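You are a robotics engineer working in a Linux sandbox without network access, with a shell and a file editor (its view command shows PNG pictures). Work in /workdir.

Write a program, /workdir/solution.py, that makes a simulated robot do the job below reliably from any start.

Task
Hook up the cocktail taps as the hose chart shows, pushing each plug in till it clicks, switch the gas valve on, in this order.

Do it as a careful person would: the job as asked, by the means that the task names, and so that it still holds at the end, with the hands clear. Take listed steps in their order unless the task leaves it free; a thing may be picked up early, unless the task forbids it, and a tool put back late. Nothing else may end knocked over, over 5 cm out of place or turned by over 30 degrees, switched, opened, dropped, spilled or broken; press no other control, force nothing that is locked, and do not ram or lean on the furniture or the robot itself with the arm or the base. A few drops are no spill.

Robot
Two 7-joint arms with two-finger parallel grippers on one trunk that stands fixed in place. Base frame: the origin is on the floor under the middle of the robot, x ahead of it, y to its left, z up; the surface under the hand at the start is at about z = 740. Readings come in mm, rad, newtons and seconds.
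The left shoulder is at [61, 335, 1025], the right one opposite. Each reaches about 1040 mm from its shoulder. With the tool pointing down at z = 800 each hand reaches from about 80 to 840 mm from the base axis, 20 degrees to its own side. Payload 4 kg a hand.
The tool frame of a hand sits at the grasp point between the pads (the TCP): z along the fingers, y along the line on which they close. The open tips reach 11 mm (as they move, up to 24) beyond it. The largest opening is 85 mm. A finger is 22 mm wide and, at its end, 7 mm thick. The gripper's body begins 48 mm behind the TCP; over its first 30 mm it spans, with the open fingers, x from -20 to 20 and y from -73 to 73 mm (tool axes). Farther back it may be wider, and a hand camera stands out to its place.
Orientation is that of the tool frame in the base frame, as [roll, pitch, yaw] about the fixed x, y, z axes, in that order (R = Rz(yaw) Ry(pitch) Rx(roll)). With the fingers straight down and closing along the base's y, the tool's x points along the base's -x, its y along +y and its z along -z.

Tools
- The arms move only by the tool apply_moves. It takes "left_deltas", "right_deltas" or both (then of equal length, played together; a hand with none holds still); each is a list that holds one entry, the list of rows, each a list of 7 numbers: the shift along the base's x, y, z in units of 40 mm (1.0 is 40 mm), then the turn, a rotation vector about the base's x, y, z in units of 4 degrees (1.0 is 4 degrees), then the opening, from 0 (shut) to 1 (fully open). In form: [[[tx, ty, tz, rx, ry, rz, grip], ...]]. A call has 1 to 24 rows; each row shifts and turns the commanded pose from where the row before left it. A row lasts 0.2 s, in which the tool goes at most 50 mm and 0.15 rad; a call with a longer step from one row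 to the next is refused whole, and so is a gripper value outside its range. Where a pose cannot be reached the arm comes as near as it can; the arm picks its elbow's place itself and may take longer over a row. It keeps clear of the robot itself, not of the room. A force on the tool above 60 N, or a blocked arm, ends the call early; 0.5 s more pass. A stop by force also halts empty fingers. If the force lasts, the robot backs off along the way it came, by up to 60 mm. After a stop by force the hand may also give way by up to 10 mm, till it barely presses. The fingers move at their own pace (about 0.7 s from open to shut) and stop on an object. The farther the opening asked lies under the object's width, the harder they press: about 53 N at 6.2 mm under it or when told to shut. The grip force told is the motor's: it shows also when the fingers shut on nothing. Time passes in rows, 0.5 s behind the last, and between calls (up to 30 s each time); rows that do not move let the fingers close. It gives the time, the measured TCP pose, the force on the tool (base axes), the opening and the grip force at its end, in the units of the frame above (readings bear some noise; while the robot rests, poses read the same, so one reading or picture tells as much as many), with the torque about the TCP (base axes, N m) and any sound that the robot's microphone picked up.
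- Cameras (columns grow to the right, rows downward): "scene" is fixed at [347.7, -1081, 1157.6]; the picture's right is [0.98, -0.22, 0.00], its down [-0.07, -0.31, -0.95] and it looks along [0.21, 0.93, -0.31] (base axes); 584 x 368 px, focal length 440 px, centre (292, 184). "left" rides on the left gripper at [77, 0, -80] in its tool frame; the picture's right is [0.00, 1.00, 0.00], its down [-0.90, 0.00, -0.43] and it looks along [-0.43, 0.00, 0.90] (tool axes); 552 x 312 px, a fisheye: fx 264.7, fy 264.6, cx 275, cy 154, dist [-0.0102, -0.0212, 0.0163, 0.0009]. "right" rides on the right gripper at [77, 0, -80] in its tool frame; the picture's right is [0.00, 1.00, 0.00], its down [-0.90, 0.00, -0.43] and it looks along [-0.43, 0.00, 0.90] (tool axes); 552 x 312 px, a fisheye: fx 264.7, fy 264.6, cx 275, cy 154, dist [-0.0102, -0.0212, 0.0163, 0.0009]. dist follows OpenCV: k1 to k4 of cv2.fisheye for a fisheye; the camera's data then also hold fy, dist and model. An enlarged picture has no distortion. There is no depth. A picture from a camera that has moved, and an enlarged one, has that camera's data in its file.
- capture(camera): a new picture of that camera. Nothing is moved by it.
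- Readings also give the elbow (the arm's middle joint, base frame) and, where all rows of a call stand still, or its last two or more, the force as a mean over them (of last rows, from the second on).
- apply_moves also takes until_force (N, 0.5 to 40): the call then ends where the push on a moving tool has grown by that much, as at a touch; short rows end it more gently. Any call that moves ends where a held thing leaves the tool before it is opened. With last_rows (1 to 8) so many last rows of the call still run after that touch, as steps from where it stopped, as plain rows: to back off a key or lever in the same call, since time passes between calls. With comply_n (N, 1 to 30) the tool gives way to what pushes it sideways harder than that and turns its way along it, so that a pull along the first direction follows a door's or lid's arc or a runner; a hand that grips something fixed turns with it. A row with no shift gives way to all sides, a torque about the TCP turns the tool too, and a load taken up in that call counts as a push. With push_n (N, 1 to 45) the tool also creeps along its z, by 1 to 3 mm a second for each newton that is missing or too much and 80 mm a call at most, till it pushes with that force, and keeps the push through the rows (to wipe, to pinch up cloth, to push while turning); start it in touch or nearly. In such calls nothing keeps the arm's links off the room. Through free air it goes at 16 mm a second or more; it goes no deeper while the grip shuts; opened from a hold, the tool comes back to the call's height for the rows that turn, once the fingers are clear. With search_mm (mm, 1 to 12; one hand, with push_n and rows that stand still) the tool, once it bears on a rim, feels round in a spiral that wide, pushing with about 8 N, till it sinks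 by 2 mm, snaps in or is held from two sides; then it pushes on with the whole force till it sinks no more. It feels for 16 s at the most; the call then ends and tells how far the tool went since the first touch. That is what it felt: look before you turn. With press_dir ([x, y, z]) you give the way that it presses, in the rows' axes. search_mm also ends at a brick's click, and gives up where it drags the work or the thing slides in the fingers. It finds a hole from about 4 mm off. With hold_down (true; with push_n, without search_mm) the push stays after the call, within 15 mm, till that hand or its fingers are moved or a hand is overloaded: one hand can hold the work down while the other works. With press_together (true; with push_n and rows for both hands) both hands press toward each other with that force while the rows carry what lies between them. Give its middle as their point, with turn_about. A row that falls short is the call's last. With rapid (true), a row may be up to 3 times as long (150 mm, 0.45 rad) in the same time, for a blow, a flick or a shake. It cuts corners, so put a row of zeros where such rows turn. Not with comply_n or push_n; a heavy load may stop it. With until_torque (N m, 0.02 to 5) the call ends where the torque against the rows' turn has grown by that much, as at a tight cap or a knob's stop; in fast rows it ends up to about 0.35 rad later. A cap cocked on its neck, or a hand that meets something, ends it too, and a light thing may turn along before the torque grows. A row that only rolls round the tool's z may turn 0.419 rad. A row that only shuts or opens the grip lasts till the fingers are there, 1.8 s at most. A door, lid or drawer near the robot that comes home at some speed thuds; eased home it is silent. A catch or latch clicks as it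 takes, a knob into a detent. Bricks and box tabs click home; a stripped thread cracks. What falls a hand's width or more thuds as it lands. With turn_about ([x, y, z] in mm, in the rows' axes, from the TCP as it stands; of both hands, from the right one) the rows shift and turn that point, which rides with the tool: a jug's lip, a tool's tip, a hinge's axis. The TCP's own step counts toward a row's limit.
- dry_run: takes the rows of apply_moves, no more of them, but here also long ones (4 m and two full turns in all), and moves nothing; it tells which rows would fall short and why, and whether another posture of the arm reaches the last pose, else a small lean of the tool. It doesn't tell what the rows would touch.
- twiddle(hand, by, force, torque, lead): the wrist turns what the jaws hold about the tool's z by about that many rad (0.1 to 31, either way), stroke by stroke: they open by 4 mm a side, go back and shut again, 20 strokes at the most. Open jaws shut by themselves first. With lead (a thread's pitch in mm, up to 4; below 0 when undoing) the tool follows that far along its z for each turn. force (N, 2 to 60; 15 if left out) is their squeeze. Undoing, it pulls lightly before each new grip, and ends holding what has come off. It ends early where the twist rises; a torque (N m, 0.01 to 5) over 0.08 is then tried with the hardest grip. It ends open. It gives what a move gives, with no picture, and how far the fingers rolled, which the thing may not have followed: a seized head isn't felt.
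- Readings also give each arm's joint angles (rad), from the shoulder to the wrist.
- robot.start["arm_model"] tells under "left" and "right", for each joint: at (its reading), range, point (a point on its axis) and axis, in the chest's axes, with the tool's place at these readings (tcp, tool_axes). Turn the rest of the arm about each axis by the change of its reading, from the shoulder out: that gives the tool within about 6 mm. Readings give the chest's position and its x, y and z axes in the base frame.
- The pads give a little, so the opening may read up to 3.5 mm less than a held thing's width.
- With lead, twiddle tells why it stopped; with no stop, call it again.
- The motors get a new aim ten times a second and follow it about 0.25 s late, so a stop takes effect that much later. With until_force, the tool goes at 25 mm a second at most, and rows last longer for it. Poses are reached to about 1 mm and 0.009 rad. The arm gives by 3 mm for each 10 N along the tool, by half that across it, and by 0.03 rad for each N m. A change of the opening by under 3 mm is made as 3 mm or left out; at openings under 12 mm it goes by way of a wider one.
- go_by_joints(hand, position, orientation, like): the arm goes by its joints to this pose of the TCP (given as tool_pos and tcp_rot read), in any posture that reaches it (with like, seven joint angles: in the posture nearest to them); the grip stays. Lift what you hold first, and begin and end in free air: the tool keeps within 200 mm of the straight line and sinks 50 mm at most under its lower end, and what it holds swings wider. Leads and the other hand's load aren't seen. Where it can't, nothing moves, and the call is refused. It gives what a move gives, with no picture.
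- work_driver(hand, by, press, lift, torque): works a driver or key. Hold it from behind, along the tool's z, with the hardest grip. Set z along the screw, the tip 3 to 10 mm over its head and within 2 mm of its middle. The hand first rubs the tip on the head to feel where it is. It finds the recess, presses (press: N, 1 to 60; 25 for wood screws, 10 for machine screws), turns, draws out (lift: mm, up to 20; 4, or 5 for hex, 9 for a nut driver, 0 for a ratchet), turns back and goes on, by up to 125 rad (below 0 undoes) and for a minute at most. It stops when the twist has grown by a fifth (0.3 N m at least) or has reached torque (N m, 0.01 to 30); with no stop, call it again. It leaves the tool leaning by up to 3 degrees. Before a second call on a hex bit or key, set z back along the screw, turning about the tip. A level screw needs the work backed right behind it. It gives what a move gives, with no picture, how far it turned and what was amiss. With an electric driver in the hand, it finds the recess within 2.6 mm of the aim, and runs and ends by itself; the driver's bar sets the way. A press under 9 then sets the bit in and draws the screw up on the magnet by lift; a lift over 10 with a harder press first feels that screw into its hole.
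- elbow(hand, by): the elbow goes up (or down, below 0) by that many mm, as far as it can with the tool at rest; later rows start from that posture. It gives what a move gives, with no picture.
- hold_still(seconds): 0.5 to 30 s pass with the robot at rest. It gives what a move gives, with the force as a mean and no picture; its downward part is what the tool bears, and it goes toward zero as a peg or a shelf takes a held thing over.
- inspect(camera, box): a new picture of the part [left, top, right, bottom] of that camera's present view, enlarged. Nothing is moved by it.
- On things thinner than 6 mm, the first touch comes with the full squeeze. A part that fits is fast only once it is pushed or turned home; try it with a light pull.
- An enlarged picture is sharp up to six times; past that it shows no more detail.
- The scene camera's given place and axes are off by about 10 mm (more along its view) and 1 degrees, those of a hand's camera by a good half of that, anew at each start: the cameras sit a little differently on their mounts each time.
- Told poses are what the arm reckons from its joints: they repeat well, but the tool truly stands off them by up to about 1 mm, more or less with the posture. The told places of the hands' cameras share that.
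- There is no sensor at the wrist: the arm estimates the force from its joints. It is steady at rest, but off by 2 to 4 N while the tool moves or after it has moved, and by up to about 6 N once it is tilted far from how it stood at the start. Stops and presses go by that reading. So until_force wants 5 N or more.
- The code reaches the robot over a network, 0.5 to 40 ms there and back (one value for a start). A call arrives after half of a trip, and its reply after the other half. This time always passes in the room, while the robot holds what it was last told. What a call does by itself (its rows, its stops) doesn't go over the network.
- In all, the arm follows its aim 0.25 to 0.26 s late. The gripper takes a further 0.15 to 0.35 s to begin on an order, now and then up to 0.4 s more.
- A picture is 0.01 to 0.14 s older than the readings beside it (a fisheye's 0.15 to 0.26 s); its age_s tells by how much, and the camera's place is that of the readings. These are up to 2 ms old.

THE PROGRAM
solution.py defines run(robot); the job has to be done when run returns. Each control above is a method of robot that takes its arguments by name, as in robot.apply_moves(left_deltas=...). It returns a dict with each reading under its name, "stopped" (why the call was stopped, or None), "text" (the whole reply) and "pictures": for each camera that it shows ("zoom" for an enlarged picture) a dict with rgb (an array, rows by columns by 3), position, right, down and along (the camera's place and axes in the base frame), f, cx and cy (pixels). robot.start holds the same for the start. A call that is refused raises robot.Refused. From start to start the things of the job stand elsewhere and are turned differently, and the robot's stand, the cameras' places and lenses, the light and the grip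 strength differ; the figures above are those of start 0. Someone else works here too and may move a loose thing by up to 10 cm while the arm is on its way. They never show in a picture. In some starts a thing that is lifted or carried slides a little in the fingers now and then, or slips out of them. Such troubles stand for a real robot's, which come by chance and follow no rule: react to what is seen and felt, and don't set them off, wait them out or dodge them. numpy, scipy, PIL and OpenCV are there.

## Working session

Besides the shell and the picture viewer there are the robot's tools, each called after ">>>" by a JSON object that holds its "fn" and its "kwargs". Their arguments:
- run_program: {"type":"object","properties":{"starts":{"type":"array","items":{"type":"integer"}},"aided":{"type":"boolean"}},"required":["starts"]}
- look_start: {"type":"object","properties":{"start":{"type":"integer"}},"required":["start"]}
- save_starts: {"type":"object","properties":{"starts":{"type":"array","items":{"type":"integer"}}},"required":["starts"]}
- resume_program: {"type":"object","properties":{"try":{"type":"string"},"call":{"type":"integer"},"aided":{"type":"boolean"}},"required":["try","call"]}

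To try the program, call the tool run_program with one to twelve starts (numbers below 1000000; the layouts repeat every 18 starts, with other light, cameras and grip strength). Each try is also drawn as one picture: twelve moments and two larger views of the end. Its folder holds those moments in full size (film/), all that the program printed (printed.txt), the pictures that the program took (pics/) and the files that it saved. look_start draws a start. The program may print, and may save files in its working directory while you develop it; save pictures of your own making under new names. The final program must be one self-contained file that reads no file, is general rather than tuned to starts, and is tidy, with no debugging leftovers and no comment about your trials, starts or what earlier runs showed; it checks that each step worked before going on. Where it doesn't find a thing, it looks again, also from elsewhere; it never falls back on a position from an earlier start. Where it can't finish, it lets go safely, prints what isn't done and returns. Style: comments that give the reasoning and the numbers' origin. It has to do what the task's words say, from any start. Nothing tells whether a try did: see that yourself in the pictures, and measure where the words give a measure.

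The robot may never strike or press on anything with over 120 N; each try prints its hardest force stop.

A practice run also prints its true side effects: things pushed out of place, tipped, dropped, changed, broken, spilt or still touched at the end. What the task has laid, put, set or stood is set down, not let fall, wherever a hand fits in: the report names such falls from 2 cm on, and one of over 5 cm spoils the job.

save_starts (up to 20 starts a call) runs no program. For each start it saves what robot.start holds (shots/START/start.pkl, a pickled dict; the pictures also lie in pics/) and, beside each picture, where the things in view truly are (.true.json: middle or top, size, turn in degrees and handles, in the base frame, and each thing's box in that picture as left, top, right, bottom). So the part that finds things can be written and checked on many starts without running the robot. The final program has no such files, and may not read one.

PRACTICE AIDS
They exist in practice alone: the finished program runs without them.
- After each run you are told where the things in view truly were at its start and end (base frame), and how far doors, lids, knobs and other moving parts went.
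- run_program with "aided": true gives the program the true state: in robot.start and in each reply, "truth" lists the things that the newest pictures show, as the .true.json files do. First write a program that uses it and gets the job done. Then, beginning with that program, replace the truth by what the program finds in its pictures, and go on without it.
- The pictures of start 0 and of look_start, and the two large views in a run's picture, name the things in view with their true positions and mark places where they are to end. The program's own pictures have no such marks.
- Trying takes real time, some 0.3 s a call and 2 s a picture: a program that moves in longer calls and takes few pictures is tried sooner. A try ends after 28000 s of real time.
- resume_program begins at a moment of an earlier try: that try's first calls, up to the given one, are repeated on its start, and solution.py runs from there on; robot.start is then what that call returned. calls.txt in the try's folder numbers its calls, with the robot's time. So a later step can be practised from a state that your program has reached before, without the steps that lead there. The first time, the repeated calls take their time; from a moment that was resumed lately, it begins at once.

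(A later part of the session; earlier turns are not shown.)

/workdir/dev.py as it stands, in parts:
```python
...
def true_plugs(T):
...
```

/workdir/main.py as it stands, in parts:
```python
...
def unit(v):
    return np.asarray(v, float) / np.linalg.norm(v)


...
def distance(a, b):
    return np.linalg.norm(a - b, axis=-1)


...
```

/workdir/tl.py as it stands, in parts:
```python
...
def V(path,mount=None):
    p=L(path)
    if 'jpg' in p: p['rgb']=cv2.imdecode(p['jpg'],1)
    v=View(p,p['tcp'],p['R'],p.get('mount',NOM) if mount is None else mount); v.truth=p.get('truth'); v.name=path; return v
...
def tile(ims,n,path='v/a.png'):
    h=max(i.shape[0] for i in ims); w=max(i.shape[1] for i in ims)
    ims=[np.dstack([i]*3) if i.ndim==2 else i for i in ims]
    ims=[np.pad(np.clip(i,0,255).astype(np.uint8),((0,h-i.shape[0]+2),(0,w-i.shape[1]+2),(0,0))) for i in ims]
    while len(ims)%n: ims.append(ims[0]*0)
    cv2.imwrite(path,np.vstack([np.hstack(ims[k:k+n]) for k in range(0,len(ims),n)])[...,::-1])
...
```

```bash
cd /workdir; cat > lg.py <<'E'
import sys,re
f=sys.argv[1]; a=float(sys.argv[2]) if len(sys.argv)>2 else 0; b=float(sys.argv[3]) if len(sys.argv)>3 else 1e9
full=len(sys.argv)>4
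prev=None; out=[]
for l in open(f if f.endswith('txt') else f'runs/{f}/log.txt'):
    l=l.rstrip(); m=re.match(r'\s*(\d+) c(\d+)',l)
    if m and not a<=int(m[1])<=b: continue
    if not full:
        if re.search(r'clear_way -> False|one_hose -> True|insert -> \d True|descend -> [01]\.|choose -> <|heard: snap|push_home -> True|find_units|read_links|look_at_port',l): continue
        if re.search(r'look_closely -> v\d+ top',l): continue
        if re.search(r'bring -> .* True',l): continue
        if re.search(r'sight_held',l):
            m2=re.search(r'mid \[ *(\S+) +(\S+) +(\S+) *\] tilt (\S+)',l)
            if abs(float(m2[4])-8)<3 and abs(float(m2[2]))<1: continue
        if re.search(r'! r\d+ \(\w+ hand\): TOUCH',l): continue
        if re.search(r' span 5[5-8]',l): continue
    l=re.sub(r' s0\.[78]\d>','>',l).replace(' -> ',' ').replace('look_closely','lc').replace('a-2.0 o28.0 ','').replace('right','R').replace('left','L').replace(' s0.00','').replace('close_on','cl').replace('watch_tail','wt').replace(' y90>','>').replace(' y-90>','>').replace('True gap','T')
    l=re.sub(r' +',' ',l).strip()
    if not full: l=re.sub(r'^(\d+) c\d+',r'\1',l); l=re.sub(r'(draw) \([^)]*\)',r'\1',l)
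    key=re.sub(r'^\d+ (c\d+ )?\w+ v\d+','',l)
    if key!=prev: out.append(l[:230])
    prev=key
print('\n'.join(out) if full else re.sub(r' \| (\d+ (hook_up|survey))',r'\n\1',' | '.join(out)))
E
python3 lg.py 012_start0; echo; python3 lg.py 012_start14
```

```text
30 poise R | 45 calibrate [619.9 190. 795. ] -0.06 [array([ 70.1, 0.9, -74.3]), array([ 83. , 3. , -85.7])]
45 hook_up (5 9 white)
49 survey v14 <r 110,-487 y-84> <r 228,15 y94> <r 167,58 y95> <r 124,-520 y-70> <w 34,-561 y-81> <w 172,-181 y83> <w 256,-617> <w 142,-24 y101> <w 261,-69> <w 165,-727 y-83> | 63 cl [L firm r0 c1] T 16.1 | 80 draw <w 256,266 y91> g16.1 | 83 wt v16 <w 254,-268 y-91> | 94 cl [R firm r0 c1] T 16.1
135 hook_up (7 8 white)
138 survey v24 <r 110,-487 y-84> <r 167,58 y95> <r 123,-520 y-70> <r 229,15 y94> <w 172,-182 y81> <w 35,-562 y-78> <w 165,-726 y-84> <w 142,-24 y99> | 151 cl [L a-6 o23 firm r0 c8] T 15.6 | 174 draw <w 166,266> g15.1 | 177 wt v26 <w 212,-268 y-99> | 188 cl [R a30 o18 tow r0 c29] T 7.9 | 195 put_down <w 250,-260 y-100> | 204 cl [R firm r0 c1] T 15.6 | 245 push_home False (18.3,-541.0,53.9) | 249 insert 7 False | 274 put_down <w 90,-214 y80>
279 survey v34 <r 110,-486 y-84> <r 168,57 y96> <r 229,14 y95> <r 123,-520 y-71> <w 89,-215 y72> <w 34,-561 y-78> <w 142,-24 y104> | 279 finish 7 8 white | 295 cl [R a-2.0 o23 firm r0 c5] T 14.9
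312 hook_up (3 6 white)
316 survey v42 <r 110,-486 y-85> <r 167,58 y95> <r 228,15 y94> <r 126,-512 y-60 s0.56> <w 34,-562 y-80> <w 142,-24 y99> | 331 cl [L firm r0 c27] T 14.9 | 347 draw <w 258,265> g14.9 | 350 wt v44 <w 96,-241 y-67> | 360 cl [R firm r0 c2] T 14.9 | 394 ! the L tool went since the first touch: [0.0, -3.5, 5.1] L F[-8.1, 3.6, 0.3] g14.9 | 411 push_home False (30.5,-203.6,59.9) | 417 ! the L tool went since the first touch: [0.0, -3.2, 5.3] L F[-8.3, 4.1, 0.2] g14.9 | 434 push_home False (30.5,-203.3,59.4) | 440 ! the L tool went since the first touch: [0.0, -2.7, 5.2] L F[-9.1, 4.7, 1.2] g14.9 | 457 push_home False (30.5,-202.9,60.1) | 459 insert 3 False | 475 put_down <w 90,-51 y80>
478 survey v55 <r 107,-487 y97> <r 170,57 y104> <r 228,15 y95> <r 127,-512 y-61 s0.56> <w 89,-50 y75> | 478 finish 3 6 white | 492 cl [L firm r0 c2] T 16.1
506 hook_up (1 4 red)
509 survey v62 <r 170,57 y104> <r 108,-486 y-85> <r 229,15 y94> <r 127,-512 y-61 s0.55> | 521 cl [L firm r0 c1] T 16.1 | 536 draw <r 126,265> g16.1 | 539 wt v65 <r 164,-268 y-93> | 550 cl [R a2 o23 firm r0 c14] T 16.1
589 hook_up (0 2 red)
592 survey v75 <r 104,-494 y-80> <r 177,43 y82> | 604 cl [L firm r0 c1] T 16.1 | 622 draw <r 149,403> g15.6 | 626 wt v77 <r 148,-131 y-91> | 636 cl [R firm r0 c2] T 16.1 | 696 check v90 () True | 702 look_at_valve v91 () ((-37.5,0.7,136.0) 0.4) | 711 ! r19 (L hand): the torque grew by the amount asked L F[-0.7, 2.0, -1.1] g42.7 | 715 ! r2 (L hand): the held thing L the tool L F[0.9, 1.4, -0.3] g42.5 | 717 turn_valve v91 ((-37.5,0.7,136.0) 0.4 0.8) None | 720 look_at_valve v92 () ((-39.7,0.3,136.0) 89.7)

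30 poise R | 44 calibrate [569.6 191.1 795. ] 0.01 [array([ 81. , 0. , -85.1]), array([ 80.5, 0.3, -72.1])]
44 hook_up (5 9 white)
49 survey v14 <r 272,-193 y125> <r 195,-19 y103> <r 141,-709 y-87> <r 67,-552 y-77> <w 258,-2 y89> <w 154,63 y100> <w 216,-104 y93> <w 50,-474 y-78> <w 273,-549 y-92> <w 208,-652> | 62 cl [L firm r0 c1] T 16.0 | 77 draw <w 272,266> g16.0 | 80 wt v16 <w 253,-271> | 91 cl [R firm r0 c1] T 16.0 | 106 sight_held v18 mid [-1.5 1. 16. ] tilt 8.3 gap 16.0 sock [0. 0. 0.2] | 111 joints [ 0.8 0.8 -0.5 1.2 -2.7 -1.4 -2.8] [-0.8 0.9 -0.7 1.6 -2.5 -0.9 -0.1] (200.6,-314.3,167.5) (17.4,-710.6,71.6)
135 hook_up (7 8 white)
138 survey v23 <r 134,-701 y-80> <r 195,-19 y103> <r 68,-552 y-77> <r 226,-161 y100> <w 216,-104 y92> <w 51,-475 y-80> <w 154,64 y99> <w 208,-652 y-89> | 151 cl [L firm r0 c1] T 16.0 | 170 draw <w 209,265> g15.6 | 174 wt v25 <w 231,-271 y-95> | 185 cl [R a30 o18 tow r0 c29] T 8.0 | 192 put_down <w 270,-260 y-93 s0.61> | 201 cl [R a30 o18 tow r0 c29] T 8.0 | 208 put_down <w 290,-229 y-95 s0.63> | 216 descend 5.2 (288.6,-248.0,29.5) | 217 cl [R a-2.0 o23 tow r0 c42] T 15.1 | 224 put_down <w 291,-215 y-109 s0.64> | 226 draw <w 209,290> g15.6 | 230 wt v29 <w 300,-223 y-119> | 230 ! R hand out of reach, approached as far as the arm can: row 16 (row 16: joint 5, 7 at its end (1 is at the shoulder); short by 5.0 mm and 0.035 rad) R F[-0.8, 0.6, 0.4] g27.5 | 230 joints [-0.7 0.4 -0.4 2.2 -2.6 -0.6 -1.7] [ 0.7 0.3 -0.2 2.1 -3.1 -0.8 -3.1] (209.0,285.4,117.5) (313.5,-251.4,168.5) | 234 ! R hand out of reach, approached as far as the arm can: row 1 (row 1: joint 5, 7 at its end (1 is at the shoulder); short by 19.0 mm and 0.052 rad) R F[-0.9, -0.1, 0.3] g27.5 | 234 joints [-0.7 0.4 -0.4 2.2 -2.6 -0.6 -1.7] [ 0.8 0.3 -0.2 2. -3.1 -0.8 -3.1] (208.9,285.3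,117.5) (307.7,-244.9,163.8) | 236 descend 141.6 (307.7,-244.9,163.8) | 238 cl [R firm r0 c1] False gap 30.8 | 241 draw <w 258,310> g15.6 | 246 wt v31 <w 280,-225 y-104> | 256 descend 4.7 (277.6,-221.8,29.2) | 257 cl [R a-2.0 o23 tow r0 c9] T 14.8 | 266 put_down <w 221,-229 y-103> | 273 descend 2.9 (213.6,-217.6,27.2) | 274 cl [R firm r0 c27] T 15.1 | 317 ! r1 (L hand): the force on the tool passed its limit at 60 N L F[-5.5, 0.9, 2.4] g28.4
319 hook_up (3 6 white)
324 survey v39 <r 219,-914 y-136> <r 184,-16 y96> <r 67,-554 y-75> <r 5,-795 y-101> <w 155,64 y98> <w 50,-474 y-79> | 338 cl [L firm r0 c1] T 16.0 | 352 draw <w 281,268> g16.0 | 356 wt v41 <w 111,-234 y-75> | 366 cl [R firm r0 c2] T 15.6 | 380 sight_held v43 mid [-1.6 1. 16.6] tilt 7.2 gap 15.6 sock [-0. 0.2 0. ] | 398 ! the L tool went since the first touch: [5.8, 0.2, 0.5] r4 (L hand): it sank and bears again, or is held from two sides L F[-2.1, 0.3, -0.6] g15.6
406 hook_up (1 4 red)
409 survey v48 <r 219,-914 y-136> <r 184,-16 y97> <r 67,-554 y-75> <r 5,-794 y-102> | 421 cl [L firm r0 c1] T 16.0 | 436 draw <r 212,265> g16.0 | 439 wt v50 <r 134,-263 y-80> | 450 cl [R firm r0 c2] T 16.0 | 460 sight_held v52 mid [-2.3 1.2 17.1] tilt 6.7 gap 16.0 sock [-0. 0.2 0.2] | 479 ! the L tool went since the first touch: [5.8, 1.2, 1.6] r4 (L hand): it sank and bears again, or is held from two sides L F[-0.9, -0.1, 0.2] g16.0
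496 hook_up (0 2 red)
498 survey v57 <r 219,-914 y-136> <r 6,-795 y-101> | 498 choose None
501 survey v61 <r 219,-913 y-136> <r 6,-794 y-102> | 501 choose None
504 survey v65 <r 219,-914 y-136> <r 5,-795 y-102> | 504 choose None
508 survey v69 <r 220,-914 y-136> <r 6,-794 y-102> | 508 choose None
511 survey v73 <r 220,-913 y-136> <r 6,-794 y-102> | 511 choose None
514 survey v77 <r 219,-914 y-136> <r 6,-795 y-98> | 514 choose None
517 survey v81 <r 220,-914 y-136> <r 6,-795 y-102> | 517 choose None
520 survey v85 <r 220,-914 y-136> <r 6,-793 y-101> | 520 choose None
523 survey v89 <r 220,-913 y-136> <r 6,-794 y-104> | 523 choose None
526 survey v93 <r 220,-913 y-136> <r 6,-794 y-102> | 526 choose None
529 survey v97 <r 219,-913 y-136> <r 5,-794 y-101> | 529 choose None
532 survey v101 <r 220,-913 y-136> <r 5,-793 y-104> | 532 choose None
535 survey v105 <r 220,-913 y-136> <r 6,-794 y-101> | 535 choose None
538 survey v109 <r 220,-913 y-136> <r 6,-794 y-100> | 538 choose None
541 survey v113 <r 220,-914 y-136> <r 6,-795 y-102> | 541 choose None
```

View /workdir/runs/012_start14/film.png

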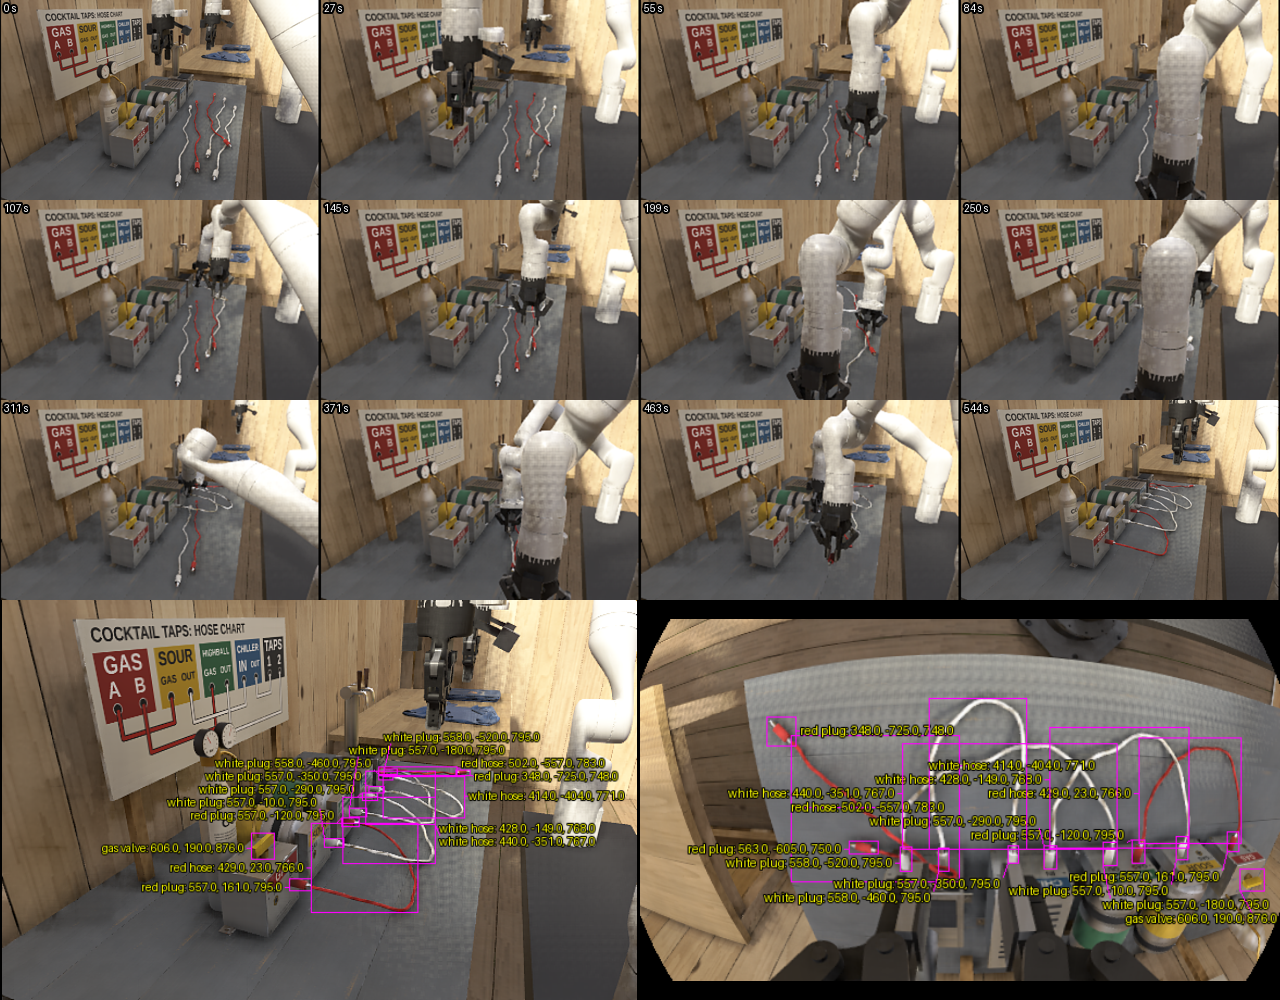

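```bash
cd /workdir; python3 lg.py 012_start16 45 640 | cut -c1-1100; echo; python3 lg.py 012_start2 45 | cut -c1-1300
```

```text
49 survey v20 <r 72,-646 y-86> <r 14,-110 y70> <r 148,-102 y103> <r 127,-648> <w 82,84 y88> <w 26,-457> <w 242,-177 y93> <w 210,8> <w 210,-724 y-84> <w 181,-538 y-88> | 63 cl [L firm r0 c1] T 15.9 | 86 draw <w 209,265> g15.9 | 89 wt v24 <w 219,-270 y-94> | 99 descend 5.1 (218.0,-265.6,29.5) | 101 cl [R a-2.0 o23 tow r0 c9] T 15.7 | 108 put_down <w 261,-260 y-92> | 117 cl [R firm r0 c2] T 15.9
157 hook_up (7 8 white)
160 survey v37 <r 72,-646 y-86> <r 14,-111 y67> <r 147,-103 y103> <r 127,-647 y-85> <w 81,83 y91> <w 209,9 y95> <w 26,-457> | 174 cl [L firm r0 c1] T 15.9 | 189 draw <w 208,266> g15.9 | 192 wt v42 <w 177,-267 y-86 s0.67> | 204 cl [R firm r0 c2] T 15.9
251 hook_up (3 6 white)
255 survey v54 <r 14,-110 y69> <r 73,-645 y-87> <r 148,-103 y103> <r 127,-648 y-90 s0.57> <w 81,84 y91> <w 26,-457> | 262 rake L <r 16,-110 y66> | 277 clear_way True | 277 poise L
289 survey v65 <r 98,-100 y82> <r 73,-647 y-86> <r 148,-102 y106> <r 127,-648 y-92 s0.56> <w 84,83 y81> <w 25,-455 y-80> | 303 cl [L firm r0 c1] T 15.9 | 318 draw <w 291,264> g15.9 | 321 wt v72 <w 78,-224 y-65 s0.61> | 332 cl [R a30 o18 tow r5 c32] T 8.1 | 342 put_down <w 170,-261 y-67 s0.66> | 351 cl [R a30 o18 tow r0 c34] T 8.1 | 359 put_down <w 210,-260 y-69 s0.68> | 366 descend 5.9 (212.8,-253.9,30.2) | 368 cl [R tow r0 c56] T 14.8 | 375 put_down <w 179,-245 y-69> | 377 draw <w 290,290> g15.9 | 380 wt v79 None | 384 draw <w 340,309> g15.9 | 385 wt v83 None | 391 draw <w 240,326> g15.9 | 392 wt v87 None | 406 put_down <w 241,190>
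413 survey v97 <r 150,-103 y106> <r 213,-116 y102> <r 83,-647 y-75> <r 126,-648 y-86> <w 150,-300 y-54> <w 241,200 y70> | 427 cl [L a-6 o23 firm r5 c9] T 15.7 | 434 draw <w 240,266 y89> g15.9 | 437 wt v101 <w 173,-260 y-67 s0.69> | 446 descend 4.6 (174.2,-256.2,28.9) | 447 cl [R tow r0 c52] T 15.9 | 456 put_down <w 227,-274 y-67> | 464 descend 6.2 (228.8,-261.2,30.5) | 465 cl [R tow r0 c52] T 15.7 | 474 put_down <w 268,-275 y-78> | 482 cl [R firm r0 c10] T 15.7 | 487 ! heard: thud L F[-1.4, 0.8, 0.9] g15.7 R F[1.4, 0.0, 1.0] g15.7 | 498 ! the R tool went since the first touch: [0.8, 1.4, 6.6] R F[-9.0, 4.0, -2.0] g14.5 | 516 push_home False (29.3,-478.3,61.2) | 521 ! the R tool went since the first touch: [0.1, -2.8, 5.7] R F[-9.0, 6.4, 4.5] g14.5 | 539 push_home False (29.1,-483.0,61.0) | 545 ! the R tool went since the first touch: [0.1, -3.0, 6.0] R F[-8.6, 5.8, 0.8] g14.5 | 562 push_home False (29.0,-482.9,60.7) | 563 insert 6 False | 572 put_down <w 130,-488 y-71 s0.60> | 589 draw <w 201,264 y89> g15.7 | 592 wt v111 <w 177,-270 y-89 s0.66> | 603 cl [R a-6 o23 firm r0 c8] T 15.9

48 survey v14 <r 52,-674 y-91> <r 212,-571 y-106> <r 33,-127 y88> <r 192,-30 y96> <w 88,-0 y88> <w 237,-107 y96> <w 242,-221 y105> <w 127,-755 y-81> <w 251,-653 y-93> <w 116,-548 y-94> | 55 rake L <r 33,-126 y88> | 68 clear_way True | 68 poise L
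80 survey v19 <r 52,-674 y-93> <r 212,-571 y-106> <r 192,-30 y97> <r 99,-130 y92> <w 237,-107 y96> <w 243,-221 y104> <w 127,-755 y-82> <w 116,-547 y-94> <w 251,-653 y-93> <w 96,-1 y76> | 93 cl [L firm r0 c2] T 15.9 | 112 draw <w 252,266 y91> g15.9 | 115 wt v21 <w 244,-276 y-98> | 126 cl [R a30 o18 tow r0 c30] T 7.6 | 134 put_down <w 290,-275 y-102 s0.60> | 142 cl [R a30 o18 tow r0 c30] T 7.6 | 150 put_down <w 291,-231 y-101 s0.65> | 151 lc v24 None <w 291,-231 y-101 s0.65> | 153 draw <w 250,290> g15.9 | 157 wt v25 <w 280,-242 y-94> | 168 cl [R firm r0 c2] T 15.7
208 hook_up (7 8 white)
211 survey v33 <r 213,-572 y-104> <r 52,-674 y-93> <r 98,-130 y92> <r 192,-30 y97> <w 116,-548 y-92> <w 95,-1 y78> <w 248,-196 y98> <w 129,-730 y-77> | 225 cl [L firm r0 c2] T 15.9 | 248 draw <w 129,266 y91> g15.9 | 251 wt v35 <w 151,-272 y-88> | 262 cl [R a30 o18 tow r0 c38] T 8.1 | 270 put_down <w 210,-260 y-87 s0.69> | 279 cl [R a30 o18 tow r0 c42] T 8.1 | 287 put_down <w 249,-261 y-88> | 294 descend 6.0 (242.8,-249.3,30.3) | 296 cl [R tow r0 c35] T 15.7 | 304 put_down <w 290,-245 y-98> | 306 draw <w 130,290 y91> g15.9 | 310 wt v39 <w 264,-226 y-98> | 320 descend 6.0 (261.8,-221.6,30.4) | 322 cl [R tow r0 c56] T 15.7 | 330 put_down <w 198,-247 y-99> | 338 cl [R a-2.0 o23 firm r0 c26] T 15.9 | 377 put_down <w 280,-290 y80 s0.68>
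381 survey v46 <r 288,-878 y-114> <r 220,-345 y104> <r 52,-674 y-94> <r 98,-130 y92> <w 281,-287 y79> <w 96,-2 y78> <w 116,-547 y-94> | 381 finish 7 8 white | 396 cl [R firm r0 c1] T 15.7 | 410 joints [-0.8 0.6 -1.3 1.3 -2.6 -1.7 -0.4] [-0.3 1.1 -0.7 1. -2.4 -1.2 -0.3] (222.9,163.8,370.4) (15.5,-540.0,71.9)
417 hook_up (3 6 white)
420 survey v53 <r 286,-883 y-112> <r 218,-346 y98> <r 99,-130 y92> <r 51,-676 y-95> <w 95,-1 y78> | 434 cl [L firm r0 c2] T 14.9 | 460 put_down <r 219,84> | 460 clear_way True
464 survey v59 <r 219,84> <r 191,-462> <r 98,-130 y92> <r 51,-676 y-95> <w 95,-1 y78> <w 116,-548 y-91 s0.59> | 478 cl [L firm r0 c2] T 15.9 | 493 draw <w 140,265> g15.9 | 496 wt v61 <w 123,-269 y-86> | 507 cl [R firm r0 c2] T 15.9
547 hook_up (1 4 red)
550 survey v68 <r 212,85 y91> <r 98,-129 y93> <r 189,-461 y-91> <r 51,-676 y-96> | 562 cl [L firm r0 c2] T 15.9 | 578 put_down <r 100,86> | 578 clear_way True
582 survey v73 <r 101,85> <r 213,84 y91> <r 189,-461 y-91> <r 66,-460 y-85> | 594 cl [L firm r0 c2] T 15.9 | 605 draw <r 111,266 y89> g15.9 | 608 wt v75 <r 81,-268 y-85> | 618 cl [R firm r0 c2] T 15.7
654 hook_up (0 2 red)
657 survey v85 <r 214,84> <r 190,-462 y-91> | 669 cl [L firm r0 c2] T 14.9 | 687 draw <r 111,403> g14.9 | 690 wt v88 <r 216,-118 y-109 s0.64> | 702 cl [R a30 o18 tow r0 c30] T 7.6 | 710 put_down <r 260,-110 y-104> | 718 cl [R firm r0 c2] T 14.9 | 729 sight_held v91 mid [-3.1 0.9 18.6] tilt 3.4 gap 14.9 sock [-0. -0.2 0.2] | 741 push_home False (20.2,-141.1,55.4) | 744 insert 2 False | 753 put_down <r 130,-173 y-70> | 761 draw <r 110,403> g14.9 | 764 wt v94 <r 189,-128 y-97> | 774 descend 5.5 (188.8,-124.1,29.9) | 776 cl [R tow r0 c44] T 15.1 | 784 put_down <r 137,-127 y-98> | 792 cl [R firm r0 c2] T 15.7 | 803 sight_held v97 mid [-4.1 0.9 18. ] tilt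 16.0 gap 15.7 sock [0. 0. 0.2] | 825 sight_held v98 mid [-3.8 0. 18.4] tilt -1.7 gap 14.9 sock [0. 0.5 0.5] | 856 check v108 () True | 862 look_at_valve v109 () ((-38.4,0.1,136.0) 0.3) | 871 ! r19 (L hand): the torque grew by the amount asked L F[0.9, 0.1, 0.7] g42.1 | 875 ! r3 (L hand): the held thing L the tool L F[1.2, -1.7, 1.0] g42.4 | 878 turn_valve v109 ((-38.4,0.1,136.0) 0.3 0.8) None | 880 look_at_valve v110 () ((-39.8,0.3,136.0) 89.8)
```

```bash
cd /workdir; python3 lg.py 012_start0 226 250 f | cut -c1-170; python3 lg.py 012_start0 385 411 f| cut -c1-170; python3 lg.py 012_start2 726 744 f| cut -c1-170;  python3 lg.py 012_start14 308 319 f| cut -c1-170; cat > /tmp/sh.py <<'E'
from tl import *
import sys,re
ims=[]
for spec in sys.argv[1:]:
    run,n=spec.split(':'); f=glob.glob(f'runs/{run}/v{int(n):03d}_*')[0]; v=V(f); im=v.rgb
    if 'sightheld' in f:
        P=[p for p in true_plugs(v.truth) if distance(p['c'],v.tcp)<40]
        for p in P:
            c=(p['c']-v.tcp)@v.tool_axes
            e=min((np.array(e) for t in v.truth if 'hose' in t['name'] for e in t['corners'][:2]),key=lambda e:distance(e,p['c']))
            a=unit(p['c']-e); print(spec,'true mid',((p['c']-2.5*a-v.tcp)@v.tool_axes).round(1),'pitch %.1f'%np.degrees(np.arcsin(a[2])),'tip',(p['c']+28.5*a).round(1))
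    ims.append(cv2.resize(im,None,fx=390/im.shape[1],fy=390/im.shape[1],interpolation=cv2.INTER_AREA))
tile(ims,3)
E
ls runs/012_start0 | grep sight | tr '\n' ' '; ls runs/012_start16 | grep sight | tr '\n' ' '
```

```text
227 c108 insert 8 True
235 c110 bring L (7 -42.0 191.0) True lF[ 1.1 -1. 0.5] rF[0.1 2.1 0.8]
236 c112 sight_held v30 mid [-5.8 0. 18.8] tilt 7.9 gap 15.1 sock [-0. -0.5 0.2]
238 c114 ! r8 (L hand): TOUCH L F[1.6, -1.5, 0.3] g14.9
240 c115 ! r8 (L hand): TOUCH L F[0.8, -1.5, -0.8] g14.9
245 c116 push_home False (18.3,-541.0,53.9)
249 c118 insert 7 False
389 c180 bring L (3 0.0 123.0) True lF[ 0.8 1.7 -1.2] rF[-0.9 1.1 -1.1]
390 c182 sight_held v47 mid [-1.9 0. 18.4] tilt 8.0 gap 14.9 sock [0. 0. 0.]
392 c184 ! r4 (L hand): TOUCH L F[-1.3, 1.1, 0.0] g14.9
394 c185 ! the L tool went since the first touch: [0.0, -3.5, 5.1] L F[-8.1, 3.6, 0.3] g14.9
411 c185 push_home False (30.5,-203.6,59.9)
728 c362 bring R (2 12.0 65) True lF[ 2.3 -1.7 1.6] rF[ 1.9 -0.4 0.5]
729 c364 sight_held v91 mid [-3.1 0.9 18.6] tilt 3.4 gap 14.9 sock [-0. -0.2 0.2]
731 c366 ! r12 (R hand): TOUCH R F[0.7, 0.2, 1.0] g14.9
741 c368 push_home False (20.2,-141.1,55.4)
744 c370 insert 2 False
309 c154 ! r9 (L hand): TOUCH L F[-3.6, 1.1, -0.9] g15.1
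311 c155 ! r8 (L hand): TOUCH L F[-2.6, 1.6, -2.2] g15.1
313 c156 ! heard: snap L F[-39.5, 12.0, 6.6] g14.8
317 c156 push_home True (14.5,-540.9,52.8)
317 c157 ! r1 (L hand): the force on the tool passed its limit at 60 N L F[-5.5, 0.9, 2.4] g28.4
319 c158 insert 7 True
319 c158 hook_up (3 6 white)
v018_sightheld_right.pkl v019_sightheld_left.pkl v029_sightheld_right.pkl v030_sightheld_left.pkl v036_sightheld_right.pkl v046_sightheld_right.pkl v047_sightheld_left.pkl v048_sightheld_left.pkl v049_sightheld_left.pkl v057_sightheld_left.pkl v067_sightheld_right.pkl v068_sightheld_left.pkl v079_sightheld_right.pkl v080_sightheld_left.pkl v027_sightheld_right.pkl v028_sightheld_left.pkl v044_sightheld_right.pkl v045_sightheld_left.pkl v105_sightheld_right.pkl v106_sightheld_right.pkl v107_sightheld_right.pkl v113_sightheld_right.pkl v114_sightheld_left.pkl v125_sightheld_right.pkl v126_sightheld_left.pkl 
```

```bash
cd /workdir && wc -l src/*.py && cat src/a_head.py src/c_station.py
```

```text
   64 src/a_head.py
   92 src/b_view.py
  141 src/c_station.py
   98 src/d_chart.py
  229 src/e_plugs.py
   31 src/f_checks.py
  226 src/g_rig.py
  201 src/h_bench.py
  658 src/i_job.py
 1740 total
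"""Hook up the cocktail taps as the hose chart shows, then open the gas valve.

Plan
  1. Find the row of units by their coloured labels and read the chart.
  2. Find the ten sockets, and with them and the fingers calibrate both hand cameras.
  3. For each line of the chart: take a plug of a hose of that colour, draw the hose
     along until the other camera sees which plug follows (that is its other end), push
     the first plug in, then fetch the second and push it in.
  4. Look that all plugs sit, and only then turn the valve.

Lengths are in mm, angles in degrees, places in the base frame, unless said otherwise.
"""
import itertools
import math
from dataclasses import dataclass

import cv2
import numpy as np
from scipy.optimize import least_squares, linear_sum_assignment
from scipy.spatial.transform import Rotation

TABLE = 740.0                    # the surface under the hands, from the task's description
UP = np.array([0.0, 0.0, 1.0])

# The equipment's own dimensions, measured in calibrated pictures of it.
PORTS = ("GAS A", "GAS B", "SOUR GAS", "SOUR OUT", "HIGHBALL GAS", "HIGHBALL OUT",
         "CHILLER IN", "CHILLER OUT", "TAPS 1", "TAPS 2")
UNIT_PITCH = 170.0               # from the middle of one unit to the next
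PORT_SIDES = [-UNIT_PITCH * k + beside for k in range(5) for beside in (30, -30)]
SOCKET_HEIGHT = 55.0             # over the table
LABEL_HEIGHT = 95.5              # middle of the 112 x 26 label strip over the table
FRONT = (124.0, 114.0)           # width and height of a unit's front
COUNTER_DEPTH = 350.0            # from the fronts to the counter's near edge
COUNTER_ENDS = (250.0, -1010.0)  # its ends, to the left of the middle of GAS
HOLE_RADIUS = 4.2
PLUG_RADIUS = 8.0
BODY_HALF = 16.0                 # half the length of a plug's coloured body
FERRULE = 23.7                   # from the middle of the body back to where the hose begins
TIP = 31.0                       # from the middle of the body to the tip of the steel nipple
HANDLE_PLACE = (-35.5, 0.0, 136.0)     # the valve's T-handle on GAS: out, side, height
HANDLE_HALF = (30.0, 6.0)        # half its length and thickness
HOSE_SPAN = 555.0                # from plug to plug when a hose lies straight


class Failure(Exception):
    """The job cannot go on; the text says why."""


def unit(v):
    return np.asarray(v, float) / np.linalg.norm(v)


def heading(yaw):
    return np.array([math.cos(math.radians(yaw)), math.sin(math.radians(yaw)), 0.0])


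def distance(a, b):
    return np.linalg.norm(a - b, axis=-1)


def wrap(angle):
    return (angle + 180.0) % 360.0 - 180.0


# ---------------------------------------------------------------------------- the units

@dataclass
class Station:
    """The row of units: the middle between the GAS sockets, and the way plugs go in."""
    origin: np.ndarray
    yaw: float

    @property
    def inward(self):
        return heading(self.yaw)

    @property
    def left(self):
        return heading(self.yaw + 90)

    def place(self, out, side, height):
        """The point `out` before the fronts, `side` left of GAS, `height` over the table."""
        return self.origin - out * self.inward + side * self.left + (height - SOCKET_HEIGHT) * UP

    def out(self, points):
        return (self.origin - points) @ self.inward

    def side(self, points):
        return (points - self.origin) @ self.left

    def on_counter(self, points, margin=0.0):
        """Whether places lie on the free counter, `margin` inside its three edges."""
        out, side = self.out(points), self.side(points)
        return ((out > 8) & (out < COUNTER_DEPTH - margin)
                & (side < COUNTER_ENDS[0] - margin) & (side > COUNTER_ENDS[1] + margin))

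    def socket(self, port):
        return self.place(0, PORT_SIDES[port], SOCKET_HEIGHT)


def find_station(views):
    """Roughly place the row by its red, yellow, green and blue labels, or give None.

    The kegs and the chart have these colours too, but only the labels stand in one
    line at the labels' height with bare steel right under them.
    """
    step = 4.0
    places = grid([650, 0, 0], [0, 1, 0], [1, 0, 0], 720, 300, step)
    label, steel = places + (TABLE + LABEL_HEIGHT) * UP, places + (TABLE + 35) * UP
    evidence = np.zeros((4,) + places.shape[:2], np.float32)
    for view in views:
        tint = chroma(log_colour(view.sample(label))) - chroma(log_colour(view.sample(steel)))
        seen = view.shows(label) & view.shows(steel)
        for k, hue in enumerate(LABEL_HUES):
            strength = (np.clip(hue_strength(tint, hue) / 0.3, 0, 1) * seen).astype(np.float32)
            strip = cv2.blur(strength, (int(112 / step) | 1, 3))
            evidence[k] = np.maximum(evidence[k], cv2.GaussianBlur(strip, (0, 0), 1.0))
    best = (0.0, None)
    for yaw in np.arange(-20.0, 20.1, 1.0):
        shifted = []
        for k in range(4):
            dx, dy, _ = -heading(yaw + 90) * UNIT_PITCH * k / step
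            shifted.append(cv2.warpAffine(evidence[k], np.float32([[1, 0, -dy], [0, 1, -dx]]),
                                          evidence.shape[:0:-1]))
        total = np.sqrt(np.array(shifted)).mean(0)      # the root favours all four over a few
        at = np.unravel_index(total.argmax(), total.shape)
        if total[at] > best[0]:
            best = (total[at], Station(places[at] + (TABLE + SOCKET_HEIGHT) * UP, yaw))
    return best[1] if best[0] > 0.5 else None


def find_socket(view, station, guess, reach):
    """Where the view's ray to the socket near `guess` meets the fronts, or None.

    A socket is a dark hole in a brass hexagon 17 mm across; the brass tells it from
    the letters and screws beside it.
    """
    step, ring = 0.25, 7.5
    places = grid(guess, -station.left, -UP, reach + 13, reach + 13, step)
    logs = log_colour(view.sample(places))
    radius = np.linalg.norm(grid([0, 0], [1, 0], [0, 1], 13, 13, step), axis=-1)

    def mean_over(values, inner, outer):
        weight = np.clip((outer - radius) / step, 0, 1) * np.clip((radius - inner) / step, 0, 1)
        return cv2.filter2D(values, -1, (weight / weight.sum()).astype(np.float32))

    red, warm = logs[..., 0].copy(), logs[..., 0] - logs[..., 2]
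    hole = mean_over(red, HOLE_RADIUS, ring) - mean_over(red, -1, HOLE_RADIUS)
    brass = mean_over(warm, 5.5, 8.0) - mean_over(warm, 10.5, 13.0)
    allowed = (np.abs(places - guess).max(-1) <= reach) & (brass > 0.1) & view.shows(places, 12)
    hole = np.where(allowed, hole, 0)
    at = np.unravel_index(hole.argmax(), hole.shape)
    return places[at] if hole[at] > 0.15 else None


def sight_sockets(view, station, reach):
    """The sockets that a view shows near where they are expected, as (port, pixel)."""
    sightings = []
    for port in range(len(PORTS)):
        guess = station.socket(port)
        # Farther off or at a flatter angle a hole is only a few pixels wide.
        line = guess - view.position
        if view.shows(guess, 20) and np.linalg.norm(line) < 380 and unit(line) @ station.inward > 0.4:
            found = find_socket(view, station, guess, reach)
            if found is not None:
                sightings.append((port, view.pixel(found)))
    return sightings


def calibrate(views, station, told):
    """Fit the row's place and both cameras' mounts to the sockets seen in the views.

    `views` holds (hand, view) and `told` the mounts as the robot tells them. Gives the
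    station, the mounts and for each hand how many sightings agree with the fit.
    """
    def unpack(p):
        mounts = {hand: (told[hand][0] + q[:3],
                         Rotation.from_rotvec(q[3:], degrees=True).as_matrix() @ told[hand][1])
                  for hand, q in zip(told, p[4:].reshape(2, 6))}
        return Station(station.origin + p[:3], station.yaw + p[3]), mounts

    def misses(p, sightings):
        """By how many mm each sighting's ray passes its socket."""
        row, mounts = unpack(p)
        gaps = []
        for hand, view, port, pixel in sightings:
            view = view.remounted(mounts[hand])
            gaps.append(np.cross(row.socket(port) - view.position, view.ray(pixel)))
        return np.reshape(gaps, (-1, 3))

    # What may be expected of each unknown: the labels give the row to 20 mm and 2 degrees,
    # the table's height is told, and the mounts are off by about 6 mm and 0.6 degrees.
    spread = np.array([20, 20, 1, 2] + ([6] * 3 + [0.6] * 3) * 2)
    p = np.zeros(len(spread))
    for reach, tolerance in ((26, 2.0), (5, 0.7)):
        row, mounts = unpack(p)
        sightings = [(hand, view, *s) for hand, view in views
                     for s in sight_sockets(view.remounted(mounts[hand]), row, reach)]
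        p = least_squares(lambda p: np.r_[misses(p, sightings).ravel() / tolerance, p / spread],
                          p, loss="cauchy", x_scale=spread).x
    good = np.linalg.norm(misses(p, sightings), axis=1) < 2
    counts = {hand: sum(ok for ok, s in zip(good, sightings) if s[0] == hand) for hand in told}
    return (*unpack(p), counts)
```

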